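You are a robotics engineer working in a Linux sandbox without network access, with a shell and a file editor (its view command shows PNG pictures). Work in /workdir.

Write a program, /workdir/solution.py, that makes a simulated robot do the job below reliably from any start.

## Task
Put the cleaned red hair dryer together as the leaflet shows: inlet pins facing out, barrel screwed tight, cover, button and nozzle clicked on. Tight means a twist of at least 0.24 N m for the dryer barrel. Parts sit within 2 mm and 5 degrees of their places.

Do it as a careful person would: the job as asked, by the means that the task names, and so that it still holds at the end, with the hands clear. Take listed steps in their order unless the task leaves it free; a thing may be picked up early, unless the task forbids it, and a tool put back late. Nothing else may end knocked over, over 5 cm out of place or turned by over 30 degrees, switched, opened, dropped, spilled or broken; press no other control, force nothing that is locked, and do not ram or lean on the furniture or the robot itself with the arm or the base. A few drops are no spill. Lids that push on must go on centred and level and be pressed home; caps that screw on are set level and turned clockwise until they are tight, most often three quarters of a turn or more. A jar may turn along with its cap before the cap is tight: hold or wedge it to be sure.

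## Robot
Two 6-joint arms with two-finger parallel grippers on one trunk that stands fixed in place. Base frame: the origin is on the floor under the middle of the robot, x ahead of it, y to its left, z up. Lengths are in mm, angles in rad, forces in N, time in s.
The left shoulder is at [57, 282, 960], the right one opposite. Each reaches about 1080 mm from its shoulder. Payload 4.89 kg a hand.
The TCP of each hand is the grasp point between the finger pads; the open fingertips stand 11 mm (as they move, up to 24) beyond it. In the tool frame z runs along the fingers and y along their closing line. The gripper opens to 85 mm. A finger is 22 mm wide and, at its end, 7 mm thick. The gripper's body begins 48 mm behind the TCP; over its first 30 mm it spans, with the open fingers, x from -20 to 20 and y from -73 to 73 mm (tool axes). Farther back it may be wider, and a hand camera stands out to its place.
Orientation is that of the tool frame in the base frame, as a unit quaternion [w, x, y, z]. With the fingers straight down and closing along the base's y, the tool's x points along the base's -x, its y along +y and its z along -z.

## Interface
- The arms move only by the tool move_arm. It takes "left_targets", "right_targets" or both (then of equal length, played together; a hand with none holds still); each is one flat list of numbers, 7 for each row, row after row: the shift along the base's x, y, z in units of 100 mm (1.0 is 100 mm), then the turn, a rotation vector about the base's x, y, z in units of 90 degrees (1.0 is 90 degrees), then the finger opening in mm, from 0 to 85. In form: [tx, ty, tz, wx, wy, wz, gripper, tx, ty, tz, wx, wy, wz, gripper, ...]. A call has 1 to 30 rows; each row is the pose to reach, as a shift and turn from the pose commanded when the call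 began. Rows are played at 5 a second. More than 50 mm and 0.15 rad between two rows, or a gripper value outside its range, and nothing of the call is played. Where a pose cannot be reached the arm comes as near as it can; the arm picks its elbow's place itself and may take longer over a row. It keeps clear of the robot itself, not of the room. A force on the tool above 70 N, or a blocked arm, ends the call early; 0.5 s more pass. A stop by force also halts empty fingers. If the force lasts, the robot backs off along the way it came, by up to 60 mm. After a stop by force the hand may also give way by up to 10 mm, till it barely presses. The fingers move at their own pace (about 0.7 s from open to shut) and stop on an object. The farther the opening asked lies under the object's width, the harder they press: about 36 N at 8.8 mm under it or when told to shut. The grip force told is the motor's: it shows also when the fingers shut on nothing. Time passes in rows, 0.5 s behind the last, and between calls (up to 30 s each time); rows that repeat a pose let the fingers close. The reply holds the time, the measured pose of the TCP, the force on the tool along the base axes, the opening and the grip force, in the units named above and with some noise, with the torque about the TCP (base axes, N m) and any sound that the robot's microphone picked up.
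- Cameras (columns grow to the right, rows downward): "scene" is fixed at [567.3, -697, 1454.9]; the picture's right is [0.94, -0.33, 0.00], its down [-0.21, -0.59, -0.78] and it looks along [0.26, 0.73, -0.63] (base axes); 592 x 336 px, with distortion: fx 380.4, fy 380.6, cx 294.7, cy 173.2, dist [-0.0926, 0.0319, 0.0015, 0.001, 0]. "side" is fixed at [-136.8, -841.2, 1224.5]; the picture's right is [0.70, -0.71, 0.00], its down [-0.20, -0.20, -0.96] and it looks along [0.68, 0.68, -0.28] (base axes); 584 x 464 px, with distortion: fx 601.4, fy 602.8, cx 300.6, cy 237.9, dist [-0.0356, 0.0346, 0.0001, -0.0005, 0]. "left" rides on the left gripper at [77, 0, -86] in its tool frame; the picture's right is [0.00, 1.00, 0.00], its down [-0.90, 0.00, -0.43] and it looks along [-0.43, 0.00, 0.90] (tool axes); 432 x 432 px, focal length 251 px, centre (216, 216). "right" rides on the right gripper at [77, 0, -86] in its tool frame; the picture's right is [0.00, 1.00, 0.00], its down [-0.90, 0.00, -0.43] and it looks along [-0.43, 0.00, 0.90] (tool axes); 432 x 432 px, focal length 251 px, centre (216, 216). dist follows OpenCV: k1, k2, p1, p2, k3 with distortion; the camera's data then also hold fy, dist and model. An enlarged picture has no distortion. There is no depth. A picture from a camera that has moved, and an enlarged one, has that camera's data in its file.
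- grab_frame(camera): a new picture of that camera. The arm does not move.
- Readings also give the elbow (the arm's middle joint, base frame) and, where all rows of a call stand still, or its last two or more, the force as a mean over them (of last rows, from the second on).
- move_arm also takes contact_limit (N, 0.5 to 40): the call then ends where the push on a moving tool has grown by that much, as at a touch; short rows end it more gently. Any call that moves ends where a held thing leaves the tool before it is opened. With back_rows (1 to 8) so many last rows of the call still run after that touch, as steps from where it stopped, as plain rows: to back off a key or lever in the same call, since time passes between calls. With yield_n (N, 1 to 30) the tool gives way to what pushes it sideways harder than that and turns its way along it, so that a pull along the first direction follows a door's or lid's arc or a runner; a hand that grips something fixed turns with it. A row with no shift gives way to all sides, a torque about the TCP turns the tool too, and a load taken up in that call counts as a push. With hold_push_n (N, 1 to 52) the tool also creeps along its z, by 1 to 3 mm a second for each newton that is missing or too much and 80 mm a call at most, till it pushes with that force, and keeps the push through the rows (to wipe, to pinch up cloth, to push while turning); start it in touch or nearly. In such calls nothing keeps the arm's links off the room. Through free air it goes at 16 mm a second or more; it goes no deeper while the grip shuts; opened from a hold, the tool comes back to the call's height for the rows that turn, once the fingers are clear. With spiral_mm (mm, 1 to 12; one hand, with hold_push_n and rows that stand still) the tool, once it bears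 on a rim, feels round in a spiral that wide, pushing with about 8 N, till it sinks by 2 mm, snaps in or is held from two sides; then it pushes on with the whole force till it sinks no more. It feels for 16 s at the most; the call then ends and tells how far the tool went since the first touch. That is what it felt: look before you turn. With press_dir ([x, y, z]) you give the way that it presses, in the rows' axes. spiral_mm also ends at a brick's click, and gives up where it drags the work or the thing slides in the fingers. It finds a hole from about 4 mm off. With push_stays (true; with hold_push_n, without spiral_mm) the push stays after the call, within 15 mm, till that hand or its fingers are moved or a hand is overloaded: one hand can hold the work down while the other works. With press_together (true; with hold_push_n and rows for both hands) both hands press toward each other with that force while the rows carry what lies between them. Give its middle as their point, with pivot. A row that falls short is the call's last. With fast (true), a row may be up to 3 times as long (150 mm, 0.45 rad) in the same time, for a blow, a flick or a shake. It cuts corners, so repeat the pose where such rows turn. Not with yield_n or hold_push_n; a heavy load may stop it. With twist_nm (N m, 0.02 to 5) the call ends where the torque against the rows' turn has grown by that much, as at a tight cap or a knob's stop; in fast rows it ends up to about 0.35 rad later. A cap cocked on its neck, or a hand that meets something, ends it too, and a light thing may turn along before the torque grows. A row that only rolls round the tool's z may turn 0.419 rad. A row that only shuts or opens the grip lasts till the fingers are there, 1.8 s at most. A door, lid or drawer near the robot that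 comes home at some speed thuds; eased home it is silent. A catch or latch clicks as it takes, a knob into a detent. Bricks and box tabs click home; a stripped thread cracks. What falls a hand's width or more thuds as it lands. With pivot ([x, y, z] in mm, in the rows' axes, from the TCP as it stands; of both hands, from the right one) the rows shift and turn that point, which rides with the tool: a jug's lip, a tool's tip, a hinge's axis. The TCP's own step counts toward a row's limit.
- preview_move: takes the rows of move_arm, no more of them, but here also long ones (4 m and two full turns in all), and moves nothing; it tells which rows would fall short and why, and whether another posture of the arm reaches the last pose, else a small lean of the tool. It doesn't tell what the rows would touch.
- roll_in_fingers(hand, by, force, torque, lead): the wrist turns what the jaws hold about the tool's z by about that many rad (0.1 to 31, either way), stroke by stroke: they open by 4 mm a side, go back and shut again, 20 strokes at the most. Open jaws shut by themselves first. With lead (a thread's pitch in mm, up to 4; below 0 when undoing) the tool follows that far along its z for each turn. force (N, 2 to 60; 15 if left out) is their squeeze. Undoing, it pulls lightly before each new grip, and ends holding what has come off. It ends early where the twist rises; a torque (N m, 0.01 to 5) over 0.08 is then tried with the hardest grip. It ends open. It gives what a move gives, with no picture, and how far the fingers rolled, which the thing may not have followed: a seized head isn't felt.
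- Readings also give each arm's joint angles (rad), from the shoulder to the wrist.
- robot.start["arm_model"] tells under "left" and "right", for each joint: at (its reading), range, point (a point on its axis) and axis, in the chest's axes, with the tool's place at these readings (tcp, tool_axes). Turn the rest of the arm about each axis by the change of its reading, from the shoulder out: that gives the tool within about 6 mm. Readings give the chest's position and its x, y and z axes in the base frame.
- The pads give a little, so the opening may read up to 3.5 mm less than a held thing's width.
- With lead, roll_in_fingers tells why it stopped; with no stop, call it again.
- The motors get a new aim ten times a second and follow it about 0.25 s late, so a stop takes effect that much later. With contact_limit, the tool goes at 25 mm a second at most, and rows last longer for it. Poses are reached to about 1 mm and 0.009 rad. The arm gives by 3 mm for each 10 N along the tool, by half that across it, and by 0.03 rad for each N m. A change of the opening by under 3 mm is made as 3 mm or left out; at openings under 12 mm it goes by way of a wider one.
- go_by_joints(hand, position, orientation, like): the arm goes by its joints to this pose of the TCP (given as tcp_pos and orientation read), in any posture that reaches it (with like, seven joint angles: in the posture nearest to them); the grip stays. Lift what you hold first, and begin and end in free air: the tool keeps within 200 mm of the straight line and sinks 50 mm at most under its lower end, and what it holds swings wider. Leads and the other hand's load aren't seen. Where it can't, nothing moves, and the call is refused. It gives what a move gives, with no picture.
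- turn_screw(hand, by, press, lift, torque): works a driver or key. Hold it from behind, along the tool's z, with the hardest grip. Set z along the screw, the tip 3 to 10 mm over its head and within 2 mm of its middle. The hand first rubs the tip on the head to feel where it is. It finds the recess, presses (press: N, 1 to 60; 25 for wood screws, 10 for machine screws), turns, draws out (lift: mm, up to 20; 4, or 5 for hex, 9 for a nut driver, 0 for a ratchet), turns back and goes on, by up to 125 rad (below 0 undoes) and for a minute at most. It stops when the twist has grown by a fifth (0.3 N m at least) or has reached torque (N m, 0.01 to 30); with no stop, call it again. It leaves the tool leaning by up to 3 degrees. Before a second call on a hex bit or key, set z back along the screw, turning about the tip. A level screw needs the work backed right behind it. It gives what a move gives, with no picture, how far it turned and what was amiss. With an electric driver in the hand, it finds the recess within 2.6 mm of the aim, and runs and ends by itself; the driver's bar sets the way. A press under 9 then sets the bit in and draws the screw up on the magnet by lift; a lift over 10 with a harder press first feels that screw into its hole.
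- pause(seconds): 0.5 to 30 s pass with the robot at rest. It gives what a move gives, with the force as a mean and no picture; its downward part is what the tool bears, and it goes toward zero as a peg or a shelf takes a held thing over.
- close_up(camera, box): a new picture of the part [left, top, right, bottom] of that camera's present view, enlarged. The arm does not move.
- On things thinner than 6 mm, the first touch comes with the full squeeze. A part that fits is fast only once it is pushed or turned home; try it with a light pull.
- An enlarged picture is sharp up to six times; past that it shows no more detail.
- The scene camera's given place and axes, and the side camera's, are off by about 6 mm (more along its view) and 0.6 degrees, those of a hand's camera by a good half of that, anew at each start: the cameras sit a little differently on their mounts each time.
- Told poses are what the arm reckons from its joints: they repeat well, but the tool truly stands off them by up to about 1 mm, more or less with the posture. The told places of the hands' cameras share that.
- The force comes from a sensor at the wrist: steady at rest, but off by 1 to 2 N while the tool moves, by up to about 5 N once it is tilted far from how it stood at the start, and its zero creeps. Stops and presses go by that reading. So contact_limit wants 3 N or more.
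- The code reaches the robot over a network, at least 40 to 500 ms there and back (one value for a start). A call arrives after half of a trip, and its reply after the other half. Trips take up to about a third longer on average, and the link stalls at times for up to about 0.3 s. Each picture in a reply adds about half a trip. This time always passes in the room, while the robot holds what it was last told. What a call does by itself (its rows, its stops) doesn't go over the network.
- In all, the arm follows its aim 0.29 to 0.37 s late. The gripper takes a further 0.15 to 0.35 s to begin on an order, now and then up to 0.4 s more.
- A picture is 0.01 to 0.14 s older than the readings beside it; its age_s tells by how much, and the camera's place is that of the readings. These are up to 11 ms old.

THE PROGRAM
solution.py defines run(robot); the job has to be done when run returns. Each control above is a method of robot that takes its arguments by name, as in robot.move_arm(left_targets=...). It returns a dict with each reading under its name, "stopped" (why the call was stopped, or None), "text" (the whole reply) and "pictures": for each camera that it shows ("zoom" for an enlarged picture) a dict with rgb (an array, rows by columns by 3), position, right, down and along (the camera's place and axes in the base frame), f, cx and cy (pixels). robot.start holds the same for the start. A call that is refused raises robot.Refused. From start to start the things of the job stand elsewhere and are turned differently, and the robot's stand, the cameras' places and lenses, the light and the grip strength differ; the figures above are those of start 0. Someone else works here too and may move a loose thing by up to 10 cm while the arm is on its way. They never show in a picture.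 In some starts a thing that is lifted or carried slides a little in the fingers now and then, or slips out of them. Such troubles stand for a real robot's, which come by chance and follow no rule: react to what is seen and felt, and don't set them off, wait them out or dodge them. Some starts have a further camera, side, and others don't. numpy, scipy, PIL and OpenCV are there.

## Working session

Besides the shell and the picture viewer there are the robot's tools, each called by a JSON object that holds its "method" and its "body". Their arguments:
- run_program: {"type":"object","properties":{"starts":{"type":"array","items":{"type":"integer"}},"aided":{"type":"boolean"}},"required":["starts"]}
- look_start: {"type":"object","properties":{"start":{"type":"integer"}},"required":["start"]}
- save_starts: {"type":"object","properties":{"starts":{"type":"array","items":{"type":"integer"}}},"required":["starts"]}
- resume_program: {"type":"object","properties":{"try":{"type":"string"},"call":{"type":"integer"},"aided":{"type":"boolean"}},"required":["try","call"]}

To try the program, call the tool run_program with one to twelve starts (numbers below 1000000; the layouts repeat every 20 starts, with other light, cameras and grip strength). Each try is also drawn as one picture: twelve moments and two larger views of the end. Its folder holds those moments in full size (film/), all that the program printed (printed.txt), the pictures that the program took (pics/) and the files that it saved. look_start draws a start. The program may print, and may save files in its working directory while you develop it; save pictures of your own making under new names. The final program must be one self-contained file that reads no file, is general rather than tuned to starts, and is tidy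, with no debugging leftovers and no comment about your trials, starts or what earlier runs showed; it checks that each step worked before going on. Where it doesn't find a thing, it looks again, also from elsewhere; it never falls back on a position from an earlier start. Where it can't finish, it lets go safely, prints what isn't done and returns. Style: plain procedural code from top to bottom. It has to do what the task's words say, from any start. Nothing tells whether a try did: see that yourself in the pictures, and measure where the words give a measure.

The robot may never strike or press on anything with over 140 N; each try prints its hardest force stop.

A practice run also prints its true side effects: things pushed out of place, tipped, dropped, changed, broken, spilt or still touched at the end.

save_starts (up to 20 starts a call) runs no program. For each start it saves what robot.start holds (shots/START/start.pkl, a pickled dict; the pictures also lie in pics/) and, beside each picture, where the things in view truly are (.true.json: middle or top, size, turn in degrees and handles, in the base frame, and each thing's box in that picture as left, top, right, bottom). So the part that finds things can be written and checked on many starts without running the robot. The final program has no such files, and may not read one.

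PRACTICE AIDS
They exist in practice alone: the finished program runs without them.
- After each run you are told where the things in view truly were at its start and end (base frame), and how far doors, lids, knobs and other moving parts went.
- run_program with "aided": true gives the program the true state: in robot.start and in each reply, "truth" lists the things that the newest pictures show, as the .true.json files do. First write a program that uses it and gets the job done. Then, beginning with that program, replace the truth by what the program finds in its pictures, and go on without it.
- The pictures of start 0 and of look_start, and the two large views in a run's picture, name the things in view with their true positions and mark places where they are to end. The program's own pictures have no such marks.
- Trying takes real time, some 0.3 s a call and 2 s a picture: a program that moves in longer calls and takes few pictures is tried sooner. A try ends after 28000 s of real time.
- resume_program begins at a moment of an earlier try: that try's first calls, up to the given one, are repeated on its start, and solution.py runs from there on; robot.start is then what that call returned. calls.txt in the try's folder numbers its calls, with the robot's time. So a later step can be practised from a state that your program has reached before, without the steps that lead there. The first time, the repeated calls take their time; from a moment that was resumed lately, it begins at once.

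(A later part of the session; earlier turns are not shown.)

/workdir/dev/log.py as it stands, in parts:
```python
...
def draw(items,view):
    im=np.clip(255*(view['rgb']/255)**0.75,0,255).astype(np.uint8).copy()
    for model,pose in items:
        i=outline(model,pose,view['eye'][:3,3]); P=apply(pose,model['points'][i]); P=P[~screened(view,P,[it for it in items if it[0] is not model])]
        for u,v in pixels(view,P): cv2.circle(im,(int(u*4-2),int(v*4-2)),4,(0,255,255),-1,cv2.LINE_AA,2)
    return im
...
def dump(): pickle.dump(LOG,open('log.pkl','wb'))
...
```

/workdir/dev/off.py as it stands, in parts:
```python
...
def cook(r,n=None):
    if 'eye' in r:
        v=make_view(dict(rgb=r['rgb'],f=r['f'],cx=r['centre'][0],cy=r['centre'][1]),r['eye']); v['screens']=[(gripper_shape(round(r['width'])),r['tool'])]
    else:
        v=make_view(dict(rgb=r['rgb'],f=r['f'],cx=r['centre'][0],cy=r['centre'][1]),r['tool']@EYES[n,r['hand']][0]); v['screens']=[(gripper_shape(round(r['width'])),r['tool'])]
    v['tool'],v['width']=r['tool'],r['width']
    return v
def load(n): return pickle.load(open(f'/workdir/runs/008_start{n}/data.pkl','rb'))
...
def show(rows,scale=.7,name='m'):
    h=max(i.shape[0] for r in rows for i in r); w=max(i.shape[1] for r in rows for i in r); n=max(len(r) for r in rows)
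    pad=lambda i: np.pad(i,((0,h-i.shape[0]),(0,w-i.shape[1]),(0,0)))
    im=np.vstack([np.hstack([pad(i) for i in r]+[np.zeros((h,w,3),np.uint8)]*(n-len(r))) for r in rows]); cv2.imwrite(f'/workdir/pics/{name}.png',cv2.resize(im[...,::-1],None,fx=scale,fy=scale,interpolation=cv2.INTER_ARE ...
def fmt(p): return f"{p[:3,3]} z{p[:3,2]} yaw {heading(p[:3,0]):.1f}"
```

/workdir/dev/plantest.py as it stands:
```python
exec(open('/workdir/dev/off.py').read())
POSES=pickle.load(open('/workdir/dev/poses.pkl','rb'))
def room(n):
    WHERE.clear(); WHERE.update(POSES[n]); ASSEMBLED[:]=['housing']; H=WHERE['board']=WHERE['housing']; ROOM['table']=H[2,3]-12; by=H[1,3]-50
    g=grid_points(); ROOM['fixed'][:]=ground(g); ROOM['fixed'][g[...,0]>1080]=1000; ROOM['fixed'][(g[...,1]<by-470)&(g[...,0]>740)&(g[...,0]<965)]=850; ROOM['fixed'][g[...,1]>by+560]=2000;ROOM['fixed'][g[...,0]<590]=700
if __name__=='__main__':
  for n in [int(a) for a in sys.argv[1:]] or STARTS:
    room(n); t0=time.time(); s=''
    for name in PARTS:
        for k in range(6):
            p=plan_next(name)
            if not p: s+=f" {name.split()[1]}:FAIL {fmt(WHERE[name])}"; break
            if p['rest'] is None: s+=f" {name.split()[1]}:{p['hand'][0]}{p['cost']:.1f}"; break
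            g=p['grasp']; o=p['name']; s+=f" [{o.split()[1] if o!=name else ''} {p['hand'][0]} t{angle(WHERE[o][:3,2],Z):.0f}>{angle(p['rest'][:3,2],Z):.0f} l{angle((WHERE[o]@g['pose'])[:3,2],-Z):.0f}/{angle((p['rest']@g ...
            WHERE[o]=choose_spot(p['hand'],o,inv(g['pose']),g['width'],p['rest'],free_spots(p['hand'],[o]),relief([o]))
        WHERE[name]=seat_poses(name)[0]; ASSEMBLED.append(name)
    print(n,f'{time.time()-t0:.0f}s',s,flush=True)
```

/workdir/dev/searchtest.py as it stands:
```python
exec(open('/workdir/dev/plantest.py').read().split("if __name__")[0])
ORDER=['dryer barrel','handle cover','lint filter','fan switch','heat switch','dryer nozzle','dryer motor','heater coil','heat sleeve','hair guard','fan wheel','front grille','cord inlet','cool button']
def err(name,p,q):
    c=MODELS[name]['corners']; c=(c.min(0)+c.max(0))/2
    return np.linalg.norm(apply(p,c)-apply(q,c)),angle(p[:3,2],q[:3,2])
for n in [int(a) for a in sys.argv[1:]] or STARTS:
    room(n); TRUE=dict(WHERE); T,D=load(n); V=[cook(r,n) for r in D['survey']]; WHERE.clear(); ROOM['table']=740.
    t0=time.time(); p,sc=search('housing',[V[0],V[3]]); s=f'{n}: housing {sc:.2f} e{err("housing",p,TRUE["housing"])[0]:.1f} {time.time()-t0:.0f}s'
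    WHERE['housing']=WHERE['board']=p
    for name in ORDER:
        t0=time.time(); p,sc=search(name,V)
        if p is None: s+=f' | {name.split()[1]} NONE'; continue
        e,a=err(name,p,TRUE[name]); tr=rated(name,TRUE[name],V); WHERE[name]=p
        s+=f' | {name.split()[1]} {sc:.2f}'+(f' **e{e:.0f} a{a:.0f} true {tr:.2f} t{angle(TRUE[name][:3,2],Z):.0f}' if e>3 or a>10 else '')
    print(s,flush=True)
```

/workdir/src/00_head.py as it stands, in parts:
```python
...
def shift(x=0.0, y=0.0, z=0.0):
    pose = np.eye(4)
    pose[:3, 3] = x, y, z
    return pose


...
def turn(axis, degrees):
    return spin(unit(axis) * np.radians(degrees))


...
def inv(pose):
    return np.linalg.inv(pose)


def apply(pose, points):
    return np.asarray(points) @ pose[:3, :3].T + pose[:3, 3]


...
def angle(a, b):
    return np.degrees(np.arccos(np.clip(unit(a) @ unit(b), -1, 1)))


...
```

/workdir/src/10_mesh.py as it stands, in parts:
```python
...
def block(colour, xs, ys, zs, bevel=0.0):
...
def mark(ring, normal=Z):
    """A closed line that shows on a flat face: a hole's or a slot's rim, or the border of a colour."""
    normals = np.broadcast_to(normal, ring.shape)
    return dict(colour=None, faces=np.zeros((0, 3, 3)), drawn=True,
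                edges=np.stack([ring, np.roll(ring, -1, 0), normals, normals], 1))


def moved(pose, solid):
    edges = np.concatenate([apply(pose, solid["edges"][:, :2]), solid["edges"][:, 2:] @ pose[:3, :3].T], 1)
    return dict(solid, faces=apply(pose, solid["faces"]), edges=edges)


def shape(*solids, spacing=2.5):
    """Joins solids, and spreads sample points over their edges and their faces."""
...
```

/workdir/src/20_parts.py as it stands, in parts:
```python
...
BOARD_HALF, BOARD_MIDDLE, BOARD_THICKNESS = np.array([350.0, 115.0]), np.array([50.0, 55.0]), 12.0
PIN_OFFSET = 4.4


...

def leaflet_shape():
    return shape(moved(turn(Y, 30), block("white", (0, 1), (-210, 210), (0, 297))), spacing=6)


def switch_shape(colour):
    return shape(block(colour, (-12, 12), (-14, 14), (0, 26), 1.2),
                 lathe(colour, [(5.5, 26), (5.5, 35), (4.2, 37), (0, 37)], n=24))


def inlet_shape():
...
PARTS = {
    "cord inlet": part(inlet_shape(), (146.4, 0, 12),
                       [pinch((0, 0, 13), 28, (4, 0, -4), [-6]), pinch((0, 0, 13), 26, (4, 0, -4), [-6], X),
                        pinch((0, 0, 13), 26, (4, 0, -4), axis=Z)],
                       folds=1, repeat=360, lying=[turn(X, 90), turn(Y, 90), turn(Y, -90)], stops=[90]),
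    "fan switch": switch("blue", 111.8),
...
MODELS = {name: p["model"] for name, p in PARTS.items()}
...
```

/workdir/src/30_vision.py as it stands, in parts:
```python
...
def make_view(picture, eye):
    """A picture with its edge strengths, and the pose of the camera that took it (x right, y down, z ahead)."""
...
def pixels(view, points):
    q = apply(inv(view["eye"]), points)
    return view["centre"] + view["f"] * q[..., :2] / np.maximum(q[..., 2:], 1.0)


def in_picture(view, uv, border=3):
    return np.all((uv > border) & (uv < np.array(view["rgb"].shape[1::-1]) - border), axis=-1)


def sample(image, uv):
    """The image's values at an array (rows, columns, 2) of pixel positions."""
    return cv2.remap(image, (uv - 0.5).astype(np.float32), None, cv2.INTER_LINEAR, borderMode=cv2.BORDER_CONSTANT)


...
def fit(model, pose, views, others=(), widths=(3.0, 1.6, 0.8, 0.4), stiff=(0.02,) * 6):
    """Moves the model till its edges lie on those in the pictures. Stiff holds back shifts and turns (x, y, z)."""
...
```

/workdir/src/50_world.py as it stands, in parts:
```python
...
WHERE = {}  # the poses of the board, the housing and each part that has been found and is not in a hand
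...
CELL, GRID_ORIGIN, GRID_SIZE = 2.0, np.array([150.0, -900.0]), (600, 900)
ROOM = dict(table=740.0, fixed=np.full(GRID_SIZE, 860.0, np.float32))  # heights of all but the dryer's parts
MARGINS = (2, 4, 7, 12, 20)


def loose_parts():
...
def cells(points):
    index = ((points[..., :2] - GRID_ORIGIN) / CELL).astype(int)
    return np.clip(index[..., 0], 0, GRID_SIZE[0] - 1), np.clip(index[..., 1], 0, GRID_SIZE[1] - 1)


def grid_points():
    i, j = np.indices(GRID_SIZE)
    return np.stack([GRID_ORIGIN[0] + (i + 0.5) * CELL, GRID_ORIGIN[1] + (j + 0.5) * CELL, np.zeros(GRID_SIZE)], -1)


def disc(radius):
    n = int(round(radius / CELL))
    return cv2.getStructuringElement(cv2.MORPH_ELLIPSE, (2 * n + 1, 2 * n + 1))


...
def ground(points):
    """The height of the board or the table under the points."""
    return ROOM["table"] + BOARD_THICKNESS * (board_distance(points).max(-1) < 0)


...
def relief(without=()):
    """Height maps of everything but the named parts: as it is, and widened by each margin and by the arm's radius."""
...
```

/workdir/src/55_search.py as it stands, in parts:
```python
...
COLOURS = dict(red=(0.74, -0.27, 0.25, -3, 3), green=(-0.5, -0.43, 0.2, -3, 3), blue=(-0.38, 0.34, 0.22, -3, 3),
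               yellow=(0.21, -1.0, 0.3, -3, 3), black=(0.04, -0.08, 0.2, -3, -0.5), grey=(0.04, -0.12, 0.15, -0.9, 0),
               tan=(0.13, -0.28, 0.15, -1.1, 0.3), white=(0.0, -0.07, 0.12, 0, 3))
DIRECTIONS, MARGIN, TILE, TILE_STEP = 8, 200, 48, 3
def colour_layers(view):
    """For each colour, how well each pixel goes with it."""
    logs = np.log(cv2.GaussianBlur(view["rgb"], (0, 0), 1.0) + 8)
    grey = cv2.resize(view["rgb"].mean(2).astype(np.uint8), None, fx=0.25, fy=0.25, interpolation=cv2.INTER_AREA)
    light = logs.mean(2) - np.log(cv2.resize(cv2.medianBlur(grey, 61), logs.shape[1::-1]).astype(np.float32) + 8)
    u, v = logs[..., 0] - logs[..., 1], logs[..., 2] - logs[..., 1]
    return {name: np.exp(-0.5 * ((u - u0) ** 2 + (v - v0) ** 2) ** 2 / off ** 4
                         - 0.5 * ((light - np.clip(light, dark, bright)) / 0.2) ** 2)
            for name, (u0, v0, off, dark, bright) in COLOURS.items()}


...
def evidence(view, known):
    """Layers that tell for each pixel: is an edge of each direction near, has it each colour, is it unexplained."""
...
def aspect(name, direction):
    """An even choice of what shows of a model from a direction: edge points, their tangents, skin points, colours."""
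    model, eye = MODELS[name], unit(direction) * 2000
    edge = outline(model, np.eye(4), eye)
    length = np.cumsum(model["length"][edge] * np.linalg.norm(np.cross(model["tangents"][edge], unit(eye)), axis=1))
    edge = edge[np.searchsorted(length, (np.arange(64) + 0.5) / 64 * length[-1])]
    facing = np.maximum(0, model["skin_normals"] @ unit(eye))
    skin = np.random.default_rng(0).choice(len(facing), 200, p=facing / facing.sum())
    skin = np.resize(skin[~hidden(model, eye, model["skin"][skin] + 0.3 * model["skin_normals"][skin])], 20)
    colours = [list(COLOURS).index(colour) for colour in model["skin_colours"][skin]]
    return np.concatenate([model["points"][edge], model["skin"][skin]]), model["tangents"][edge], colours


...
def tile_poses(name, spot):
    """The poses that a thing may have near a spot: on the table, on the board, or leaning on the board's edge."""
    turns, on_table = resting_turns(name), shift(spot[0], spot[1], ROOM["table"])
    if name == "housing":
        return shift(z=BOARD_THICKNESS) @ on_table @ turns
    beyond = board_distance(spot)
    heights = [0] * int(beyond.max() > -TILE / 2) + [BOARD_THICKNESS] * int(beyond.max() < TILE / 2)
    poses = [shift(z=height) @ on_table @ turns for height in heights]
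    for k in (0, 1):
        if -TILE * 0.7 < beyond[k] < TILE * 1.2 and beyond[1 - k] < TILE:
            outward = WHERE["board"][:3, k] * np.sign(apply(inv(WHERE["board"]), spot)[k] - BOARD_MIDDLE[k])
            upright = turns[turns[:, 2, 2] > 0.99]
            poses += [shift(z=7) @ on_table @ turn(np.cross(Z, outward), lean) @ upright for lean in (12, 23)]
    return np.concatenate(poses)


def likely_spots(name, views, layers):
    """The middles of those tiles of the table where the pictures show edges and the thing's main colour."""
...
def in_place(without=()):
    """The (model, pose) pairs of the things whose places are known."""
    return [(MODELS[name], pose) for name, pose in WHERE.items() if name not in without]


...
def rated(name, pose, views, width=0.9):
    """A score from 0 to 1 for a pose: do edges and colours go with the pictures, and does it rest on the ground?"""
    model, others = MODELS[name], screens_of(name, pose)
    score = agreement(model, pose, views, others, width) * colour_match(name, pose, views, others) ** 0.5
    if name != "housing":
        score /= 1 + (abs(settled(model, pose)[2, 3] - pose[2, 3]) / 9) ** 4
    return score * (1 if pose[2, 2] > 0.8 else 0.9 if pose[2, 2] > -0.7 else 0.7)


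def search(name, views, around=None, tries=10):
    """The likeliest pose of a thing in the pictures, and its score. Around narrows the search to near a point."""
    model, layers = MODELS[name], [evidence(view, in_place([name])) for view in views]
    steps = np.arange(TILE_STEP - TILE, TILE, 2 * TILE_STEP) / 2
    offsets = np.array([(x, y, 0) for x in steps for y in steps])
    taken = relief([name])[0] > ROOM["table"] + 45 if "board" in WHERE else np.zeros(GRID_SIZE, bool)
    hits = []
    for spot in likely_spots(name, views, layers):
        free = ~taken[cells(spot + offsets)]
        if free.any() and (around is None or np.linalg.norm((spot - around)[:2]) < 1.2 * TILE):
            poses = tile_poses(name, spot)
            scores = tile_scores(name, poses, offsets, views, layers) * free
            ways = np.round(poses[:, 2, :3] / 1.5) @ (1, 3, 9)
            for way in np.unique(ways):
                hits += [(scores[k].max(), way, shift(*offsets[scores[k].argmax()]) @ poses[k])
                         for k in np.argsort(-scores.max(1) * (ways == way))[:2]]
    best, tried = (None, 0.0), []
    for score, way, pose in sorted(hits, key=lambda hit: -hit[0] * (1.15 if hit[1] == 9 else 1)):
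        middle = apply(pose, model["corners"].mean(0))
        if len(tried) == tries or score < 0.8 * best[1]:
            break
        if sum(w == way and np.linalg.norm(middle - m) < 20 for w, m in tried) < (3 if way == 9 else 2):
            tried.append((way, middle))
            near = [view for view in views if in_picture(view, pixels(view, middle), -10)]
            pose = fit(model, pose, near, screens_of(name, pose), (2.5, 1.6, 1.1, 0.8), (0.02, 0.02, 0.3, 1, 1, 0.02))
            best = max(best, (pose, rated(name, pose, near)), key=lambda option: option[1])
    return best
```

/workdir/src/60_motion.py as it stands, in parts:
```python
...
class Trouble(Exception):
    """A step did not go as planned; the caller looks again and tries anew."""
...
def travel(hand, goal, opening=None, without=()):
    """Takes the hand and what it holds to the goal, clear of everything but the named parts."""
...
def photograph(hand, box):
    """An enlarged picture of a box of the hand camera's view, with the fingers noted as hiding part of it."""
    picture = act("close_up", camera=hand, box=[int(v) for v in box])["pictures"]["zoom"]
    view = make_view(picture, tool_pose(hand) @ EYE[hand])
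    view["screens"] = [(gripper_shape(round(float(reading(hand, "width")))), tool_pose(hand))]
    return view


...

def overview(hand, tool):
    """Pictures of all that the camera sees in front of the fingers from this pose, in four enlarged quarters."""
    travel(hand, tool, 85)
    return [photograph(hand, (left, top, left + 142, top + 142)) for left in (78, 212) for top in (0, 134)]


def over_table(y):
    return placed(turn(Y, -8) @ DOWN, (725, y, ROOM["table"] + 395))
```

View /workdir/pics/m.png

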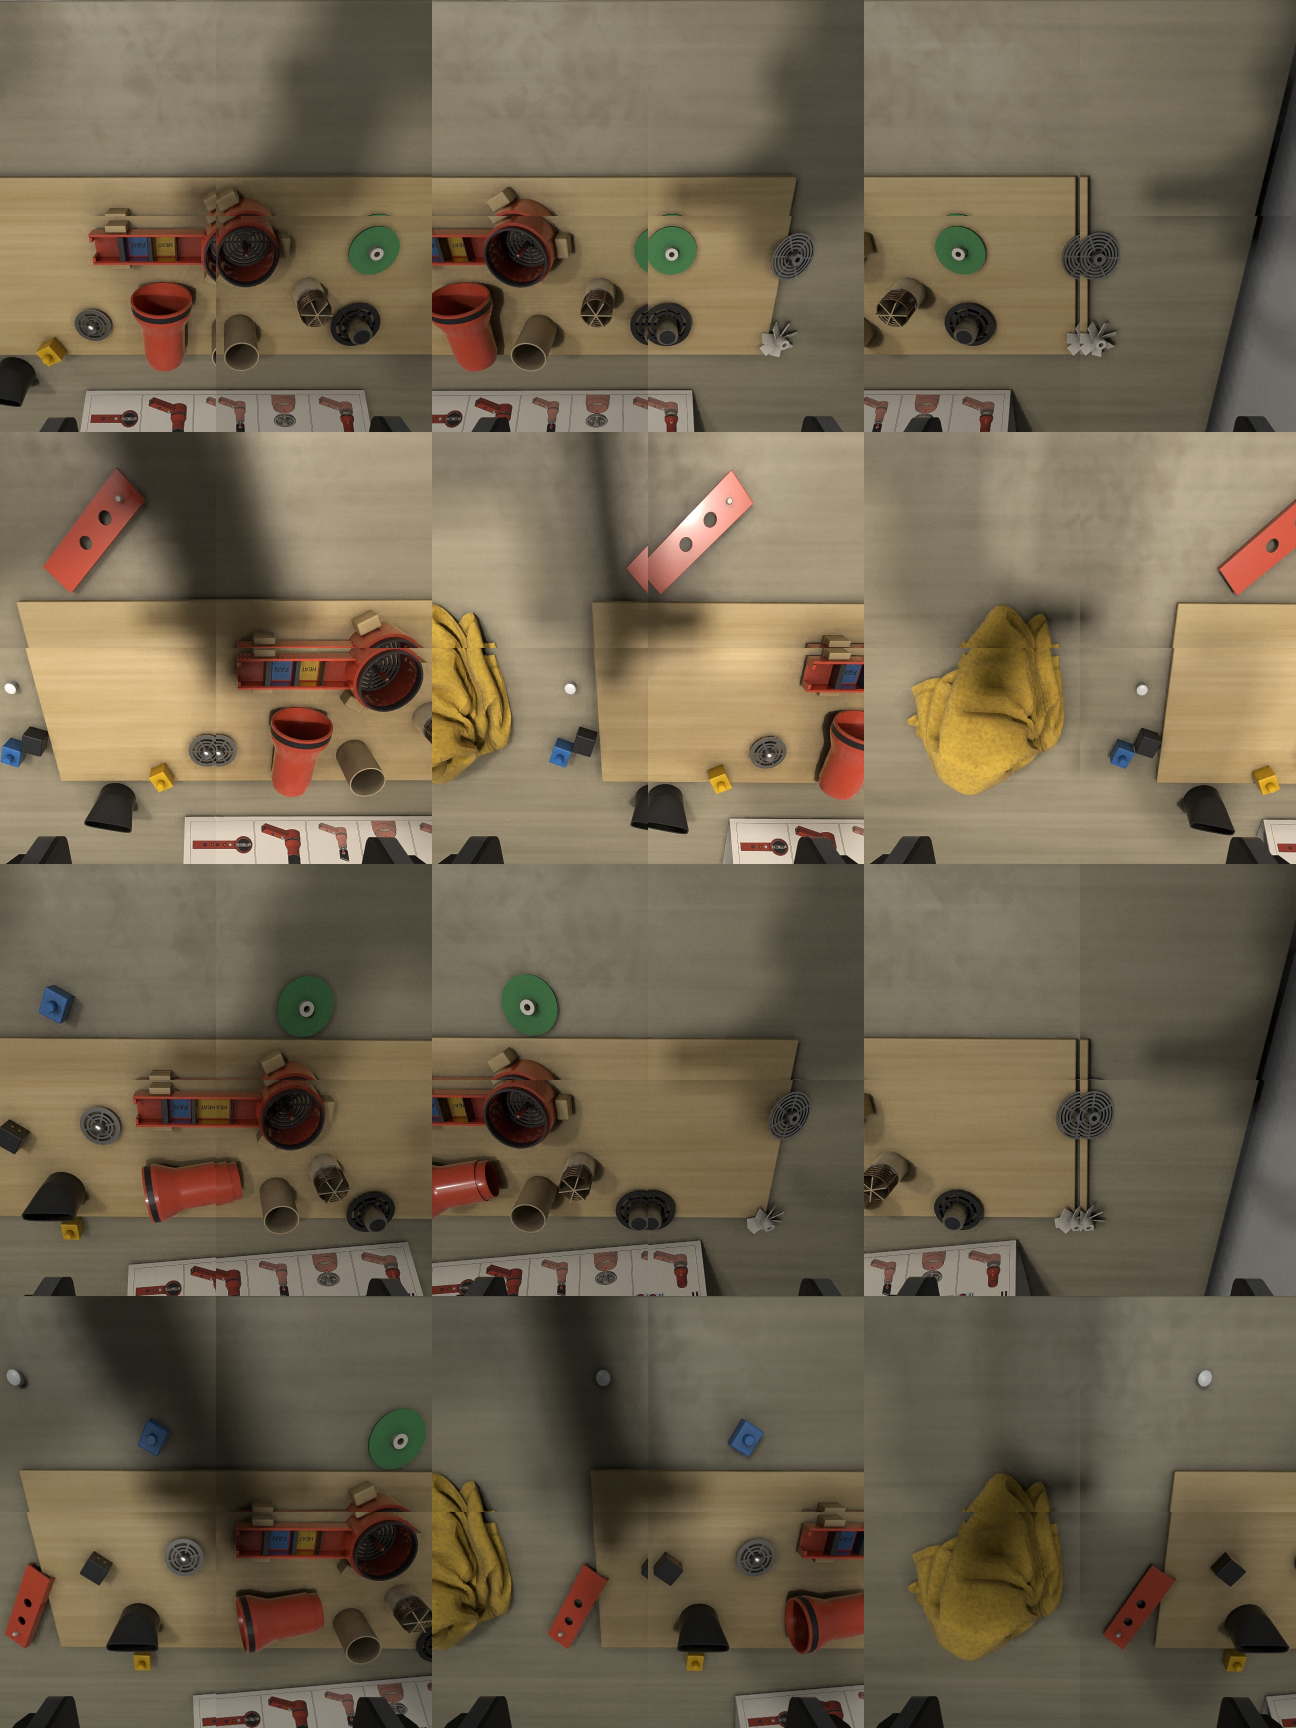

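```bash
cd /workdir
python3 - <<'E'
s=open('src/20_parts.py').read()
old=s[s.index('def leaflet_shape'):s.index('def switch_shape')]
s=s.replace(old,'''def leaflet_shape():
    """The lowest row of the leaflet's pictures, as it leans back toward its x."""
    frames = [mark(np.array([(0, y, 8), (0, y + 80.6, 8), (0, y + 80.6, 95), (0, y, 95)]), -X)
              for y in np.arange(-201.5, 200, 161.2)]
    return shape(*[moved(turn(Y, LEAFLET_LEAN), solid) for solid in [block("paper", (0, 1), (-210, 210), (0, 95)), *frames]],
                 spacing=5)


''').replace('PIN_OFFSET = 4.4\n','LEAFLET_LEAN, PIN_OFFSET = 30.0, 4.4\n')
open('src/20_parts.py','w').write(s)

s=open('src/55_search.py').read()
s=s.replace('white=(0.0, -0.07, 0.12, 0, 3))','white=(0.0, -0.07, 0.12, 0, 3), paper=(0.02, -0.07, 0.15, -0.3, 3))')
s=s.replace('''    if name == "housing":
        return shift(z=BOARD_THICKNESS) @ on_table @ turns
''','''    if name == "housing":
        return shift(z=BOARD_THICKNESS) @ on_table @ turns
    if name == "leaflet":
        return on_table @ turns[turns[:, :3, 0] @ WHERE["board"][:3, 1] > 0.9]
''')
s=s.replace('''    if name != "housing":
        score''','''    if name in PARTS:
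        score''')
s=s.replace("def search(name, views, around=None, tries=10):","def search(name, views, around=None, reach=60.0, tries=10):").replace("< 1.2 * TILE):","< reach):")
s=s.replace("cv2.medianBlur(grey, 61)","cv2.medianBlur(grey, 71)")
s+='''

def cloth_heights(views):
    """The heights of what the pictures show as a large yellow heap, for each cell of the table."""
    points = grid_points()[::3, ::3]
    heights = np.zeros(points.shape[:2], np.float32)
    masks = [cv2.morphologyEx(cv2.morphologyEx((view["colours"]["yellow"] > 0.3).astype(np.uint8), cv2.MORPH_CLOSE,
                                               disc(16)), cv2.MORPH_OPEN, disc(10)) for view in views]
    for k, mask in enumerate(masks):
        _, labels, stats, _ = cv2.connectedComponentsWithStats(mask)
        masks[k] = mask * (stats[labels, cv2.CC_STAT_AREA] > (views[k]["f"] / 8) ** 2)
    for height in range(0, 150, 10):
        shown, seen = np.zeros((2, *heights.shape))
        for view, mask in zip(views, masks):
            uv = pixels(view, points + (ROOM["table"] + height) * Z)
            shown += sample(mask, uv) * in_picture(view, uv)
            seen += in_picture(view, uv)
        heights[(shown > 0) & (shown == seen)] = ROOM["table"] + height + 10
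    return cv2.dilate(cv2.resize(heights, GRID_SIZE[::-1], interpolation=cv2.INTER_NEAREST), disc(6))


def map_room(views):
    """Measures the board and the leaflet, and notes the heights of all that must be left alone."""
    level = (0.02, 0.02, 0.02, 1e5, 1e5, 0.02)
    WHERE["housing"] = fit(MODELS["housing"], WHERE["housing"], views, widths=(3, 2, 1.2, 0.7), stiff=level)
    WHERE["board"] = fit(MODELS["board"], WHERE["housing"], views, in_place(["board"]), (2, 1.2, 0.7),
                         (0.02, 0.02, 1e5, 1e5, 1e5, 0.02))
    ROOM["table"] = WHERE["board"][2, 3] - BOARD_THICKNESS
    points = grid_points()
    ROOM["fixed"] = ground(points).astype(np.float32)
    behind_board = apply(WHERE["board"], (*BOARD_MIDDLE + (0, BOARD_HALF[1] + 100), 0))
    leaflet, score = search("leaflet", views, behind_board, 200)
    if score < 0.2:
        raise Trouble("the leaflet is not seen")
    x, y, _ = apply(inv(leaflet), points + ROOM["table"] * Z).transpose(2, 0, 1)
    sheet = ROOM["table"] + np.clip((x + 6) / np.tan(np.radians(LEAFLET_LEAN)), 0, 270) * (np.abs(y) < 215)
    along, across, _ = (apply(inv(WHERE["board"]), points) - (*BOARD_MIDDLE, 0)).transpose(2, 0, 1)
    ROOM["fixed"] = np.maximum.reduce([ROOM["fixed"], sheet, cloth_heights(views)]).astype(np.float32)
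    ROOM["fixed"][along < -BOARD_HALF[0] - TO_WALL] = 2000
    ROOM["fixed"][across < -BOARD_HALF[1] - TO_TABLE_EDGE] -= 50
    return leaflet, score
'''
open('src/55_search.py','w').write(s)
s=open('src/50_world.py').read()
s=s.replace('MARGINS = (2, 4, 7, 12, 20)\n','MARGINS = (2, 4, 7, 12, 20)\nTO_WALL, TO_TABLE_EDGE = 210.0, 140.0  # the room that is used beyond the board\'s left end, and in front of it\n')
open('src/50_world.py','w').write(s)
s=open('src/60_motion.py').read()
old=s[s.index('def overview('):s.index('def over_table')]
s=s.replace(old,'''def overview(hand, tool):
    """A sharp picture of all that the camera sees in front of the fingers from this pose, joined from four."""
    travel(hand, tool, 85)
    parts = [[photograph(hand, (left, top, left + 144, top + 144)) for left in (72, 216)] for top in (0, 144)]
    first, rgb = parts[0][0], np.vstack([np.hstack([view["rgb"] for view in row]) for row in parts])
    view = make_view(dict(rgb=rgb, f=first["f"], cx=first["centre"][0], cy=first["centre"][1]), first["eye"])
    return dict(view, screens=first["screens"])


''')
open('src/60_motion.py','w').write(s)
open('dev/searchtest.py','w').write('''exec(open('/workdir/dev/off.py').read())
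ORDER=['dryer barrel','handle cover','lint filter','fan switch','heat switch','dryer nozzle','dryer motor','heater coil','heat sleeve','hair guard','fan wheel','front grille','cord inlet','cool button']
def stitched(Q):
    c=Q[0]['centre']; im=np.zeros((836,836,3),np.float32)
    for q in Q:
        M=np.c_[np.eye(2),c-q['centre']]; w=cv2.warpAffine(q['rgb'].astype(np.float32),M,(836,836)); m=cv2.warpAffine(np.ones((432,432),np.float32),M,(836,836))>.999; im[m]=w[m]
    return cook(dict(Q[0],rgb=im))
def survey_data(n):
    T0,T,D=pickle.load(open(f'/workdir/runs/018_start{n}/data.pkl','rb')); return T,[stitched(D[k:k+4]) for k in range(0,24,4)]
def mid(name,p): c=MODELS[name]['corners']; return apply(p,(c.min(0)+c.max(0))/2)
if __name__=='__main__':
  for n in [int(a) for a in sys.argv[1:]]:
    T,V=survey_data(n); WHERE.clear(); ROOM['table']=740.
    t0=time.time(); WHERE['housing'],sc=search('housing',V[:1]); s=f'{n}: housing {sc:.2f}'
    L,sc=map_room(V); s+=f" {WHERE['housing'][:3,3]} board {fmt(WHERE['board'])} leaflet {L[:3,3]} {sc:.2f} {time.time()-t0:.0f}s\\n   "
    for name in ORDER:
        p,sc=search(name,V)
        if p is None: s+=f' | {name.split()[1]} NONE'; continue
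        e,a=np.linalg.norm(mid(name,p)-T[name]['centre']),angle(p[:3,2],Z)-T[name]['tilt']; WHERE[name]=p
        s+=f' | {name.split()[1]} {sc:.2f}'+(f' **e{e:.0f} a{a:.0f} t{T[name]["tilt"]}' if e>3 or abs(a)>10 else '')
    print(s,f'{time.time()-t0:.0f}s',flush=True)
    pickle.dump((dict(WHERE),dict(ROOM),L),open(f'/tmp/found{n}.pkl','wb'))
''')
E
export OMP_NUM_THREADS=1; time (python3 dev/searchtest.py 100 101 102 104 105 > /tmp/a.txt & python3 dev/searchtest.py 107 108 113 115 118 > /tmp/b.txt; wait); cat /tmp/a.txt /tmp/b.txt
```

```text
100: housing 0.52 [789.56 174.69 752.8 ] board [788.02 175.69 752.83] z[-0.01 -0.    1.  ] yaw -89.8 leaflet [998.16  58.9  744.57] 0.59 7s
    | barrel 0.48 | cover 0.65 **e4 a-1 t21 | filter 0.75 **e3 a0 t0 | switch 0.43 | switch 0.49 **e3 a1 t0 | nozzle 0.47 | motor 0.56 | coil 0.46 | sleeve 0.71 | guard 0.61 | wheel 0.42 **e3 a3 t15 | grille 0.55 | inlet 0.40 **e328 a11 t0 | button 0.61 **e2 a11 t0 52s
101: housing 0.50 [791.86 123.26 746.49] board [790.69 124.64 746.49] z[-0.01 -0.    1.  ] yaw -90.0 leaflet [1032.39   84.19  746.85] 0.64 5s
    | barrel 0.42 | cover 0.58 | filter 0.52 | switch 0.44 | switch 0.42 | nozzle 0.43 | motor 0.43 | coil 0.27 **e240 a2 t0 | sleeve 0.58 **e7 a0 t0 | guard 0.38 **e285 a5 t0 | wheel 0.47 | grille 0.42 **e515 a157 t0 | inlet 0.36 **e169 a4 t0 | button 0.30 **e234 a84 t0 52s
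102: housing 0.36 [790.53  74.26 750.03] board [788.21  74.38 749.97] z[-0.01  0.    1.  ] yaw -90.1 leaflet [1040.81   70.18  745.64] 0.60 6s
    | barrel 0.39 | cover 0.73 | filter 0.63 | switch 0.57 | switch 0.63 **e3 a1 t0 | nozzle 0.63 | motor 0.47 | coil 0.17 **e104 a8 t0 | sleeve 0.57 | guard 0.49 | wheel 0.45 | grille 0.50 | inlet 0.72 | button 0.52 46s
104: housing 0.54 [789.69 125.19 750.15] board [788.93 125.37 750.1 ] z[-0.  0.  1.] yaw -90.1 leaflet [1035.13   14.58  744.76] 0.69 6s
    | barrel 0.50 | cover 0.62 | filter 0.74 | switch 0.53 **e3 a2 t0 | switch 0.58 | nozzle 0.56 | motor 0.63 | coil 0.52 | sleeve 0.73 | guard 0.66 | wheel 0.55 | grille 0.56 | inlet 0.63 **e2 a95 t0 | button 0.42 55s
105: housing 0.53 [788.31 125.07 753.53] board [786.54 127.03 753.55] z[ 0. -0.  1.] yaw -89.9 leaflet [1031.71  113.37  744.56] 0.64 7s
    | barrel 0.50 | cover 0.46 | filter 0.74 | switch 0.47 | switch 0.52 | nozzle 0.60 | motor 0.58 | coil 0.48 | sleeve 0.71 **e3 a0 t0 | guard 0.66 | wheel 0.55 | grille 0.55 | inlet 0.67 **e2 a-88 t90 | button 0.51 51s
107: housing 0.41 [789.27  74.73 751.59] board [787.23  76.49 751.59] z[-0.01  0.    1.  ] yaw -90.1 leaflet [1025.41  125.41  745.17] 0.69 8s
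    | barrel 0.55 | cover 0.59 | filter 0.73 **e3 a0 t0 | switch 0.48 | switch 0.47 | nozzle 0.62 | motor 0.56 **e3 a1 t0 | coil 0.48 | sleeve 0.73 | guard 0.52 | wheel 0.62 | grille 0.55 | inlet 0.75 | button 0.41 **e737 a-3 t90 54s
108: housing 0.58 [788.61 174.95 750.93] board [787.89 175.23 750.92] z[0. 0. 1.] yaw -90.1 leaflet [1035.9   116.85  742.14] 0.72 7s
    | barrel 0.52 | cover 0.68 | filter 0.29 | switch 0.50 | switch 0.58 | nozzle 0.71 | motor 0.59 | coil 0.52 | sleeve 0.73 | guard 0.56 **e5 a6 t0 | wheel 0.66 | grille 0.59 | inlet 0.63 | button 0.56 51s
113: housing 0.38 [789.12  74.91 750.65] board [786.91  74.98 750.61] z[-0.01  0.    1.  ] yaw -90.3 leaflet [999.53   7.45 744.63] 0.57 7s
    | barrel 0.46 | cover 0.71 **e3 a-1 t21 | filter 0.69 | switch 0.57 **e5 a2 t0 | switch 0.58 **e4 a1 t0 | nozzle 0.58 **e4 a0 t0 | motor 0.56 | coil 0.46 | sleeve 0.68 | guard 0.53 | wheel 0.58 | grille 0.50 **e5 a3 t0 | inlet 0.62 **e4 a4 t0 | button 0.49 **e4 a4 t0 56s
115: housing 0.42 [789.65  74.67 751.06] board [787.46  75.23 751.  ] z[-0.01  0.    1.  ] yaw -90.0 leaflet [1027.35   60.83  748.04] 0.69 7s
    | barrel 0.52 | cover 0.74 | filter 0.70 | switch 0.60 | switch 0.51 | nozzle 0.73 | motor 0.58 | coil 0.19 **e144 a92 t0 | sleeve 0.70 | guard 0.64 | wheel 0.64 | grille 0.58 | inlet 0.79 | button 0.58 59s
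118: housing 0.53 [790.77 173.77 753.05] board [788.78 174.92 753.08] z[-0. -0.  1.] yaw -90.2 leaflet [1032.66  174.2   744.25] 0.63 7s
    | barrel 0.52 | cover 0.59 | filter 0.61 | switch 0.55 | switch 0.32 | nozzle 0.53 | motor 0.58 **e3 a0 t0 | coil 0.44 | sleeve 0.67 | guard 0.65 | wheel 0.53 | grille 0.59 | inlet 0.34 **e326 a11 t0 | button 0.61 60s
real	4m45.072s
user	8m48.793s
sys	0m13.253s
```

```bash
cd /workdir && cat > /tmp/d.py <<'E'
exec(open('/workdir/dev/searchtest.py').read().split("if __name__")[0])
ims=[]
for n,name in ((101,'heater coil'),(102,'heater coil'),(115,'heater coil'),(100,'cord inlet'),(118,'cord inlet'),(107,'cool button')):
    T,V=survey_data(n); W,R,L=pickle.load(open(f'/tmp/found{n}.pkl','rb')); WHERE.clear(); WHERE.update(W); ROOM.update(R)
    for m in ORDER[ORDER.index(name):]: WHERE.pop(m,None)
    c=np.array(T[name]['centre']); layers=[evidence(v,in_place()) for v in V]
    spots=likely_spots(name,V,layers); d=np.abs(spots-c)[:,:2].max(1); print(n,name,len(spots),d.min(),'local search',search(name,V,c)[1], 'fixed',ROOM['fixed'][cells(c)],relief()[0][cells(c)])
    row=[]
    for v,st in zip(V,layers):
        uv=pixels(v,c).astype(int)
        if in_picture(v,uv,20) and len(row)<6:
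            st=st[:,MARGIN-80+uv[1]:MARGIN+80+uv[1],MARGIN-80+uv[0]:MARGIN+80+uv[0]]
            k=DIRECTIONS+list(COLOURS).index(max(COLOURS,key=lambda c:np.sum(MODELS[name]['skin_colours']==c)))
            row+=[np.pad(draw(in_place(),v),((80,80),(80,80),(0,0)))[uv[1]:uv[1]+160,uv[0]:uv[0]+160],np.dstack([st[:8].max(0),st[k],st[-1]//3])]
    ims.append(row)
show(ims,1.3)
E
OMP_NUM_THREADS=1 python3 /tmp/d.py
```

```text
101 heater coil 210 13.0 local search 0.31639415365610135 fixed 746.4879 746.4879
102 heater coil 232 14.0 local search 0.3143950618207336 fixed 749.96576 749.96576
115 heater coil 232 12.0 local search 0.4451195922623696 fixed 751.0001 751.0001
100 cord inlet 123 21.0 local search 0.4683488419345897 fixed 752.8342 752.8342
118 cord inlet 125 17.0 local search 0.5773699240947642 fixed 753.0826 753.0826
107 cool button 201 22.0 local search 0.3668381847946609 fixed 739.5935 739.5935
```

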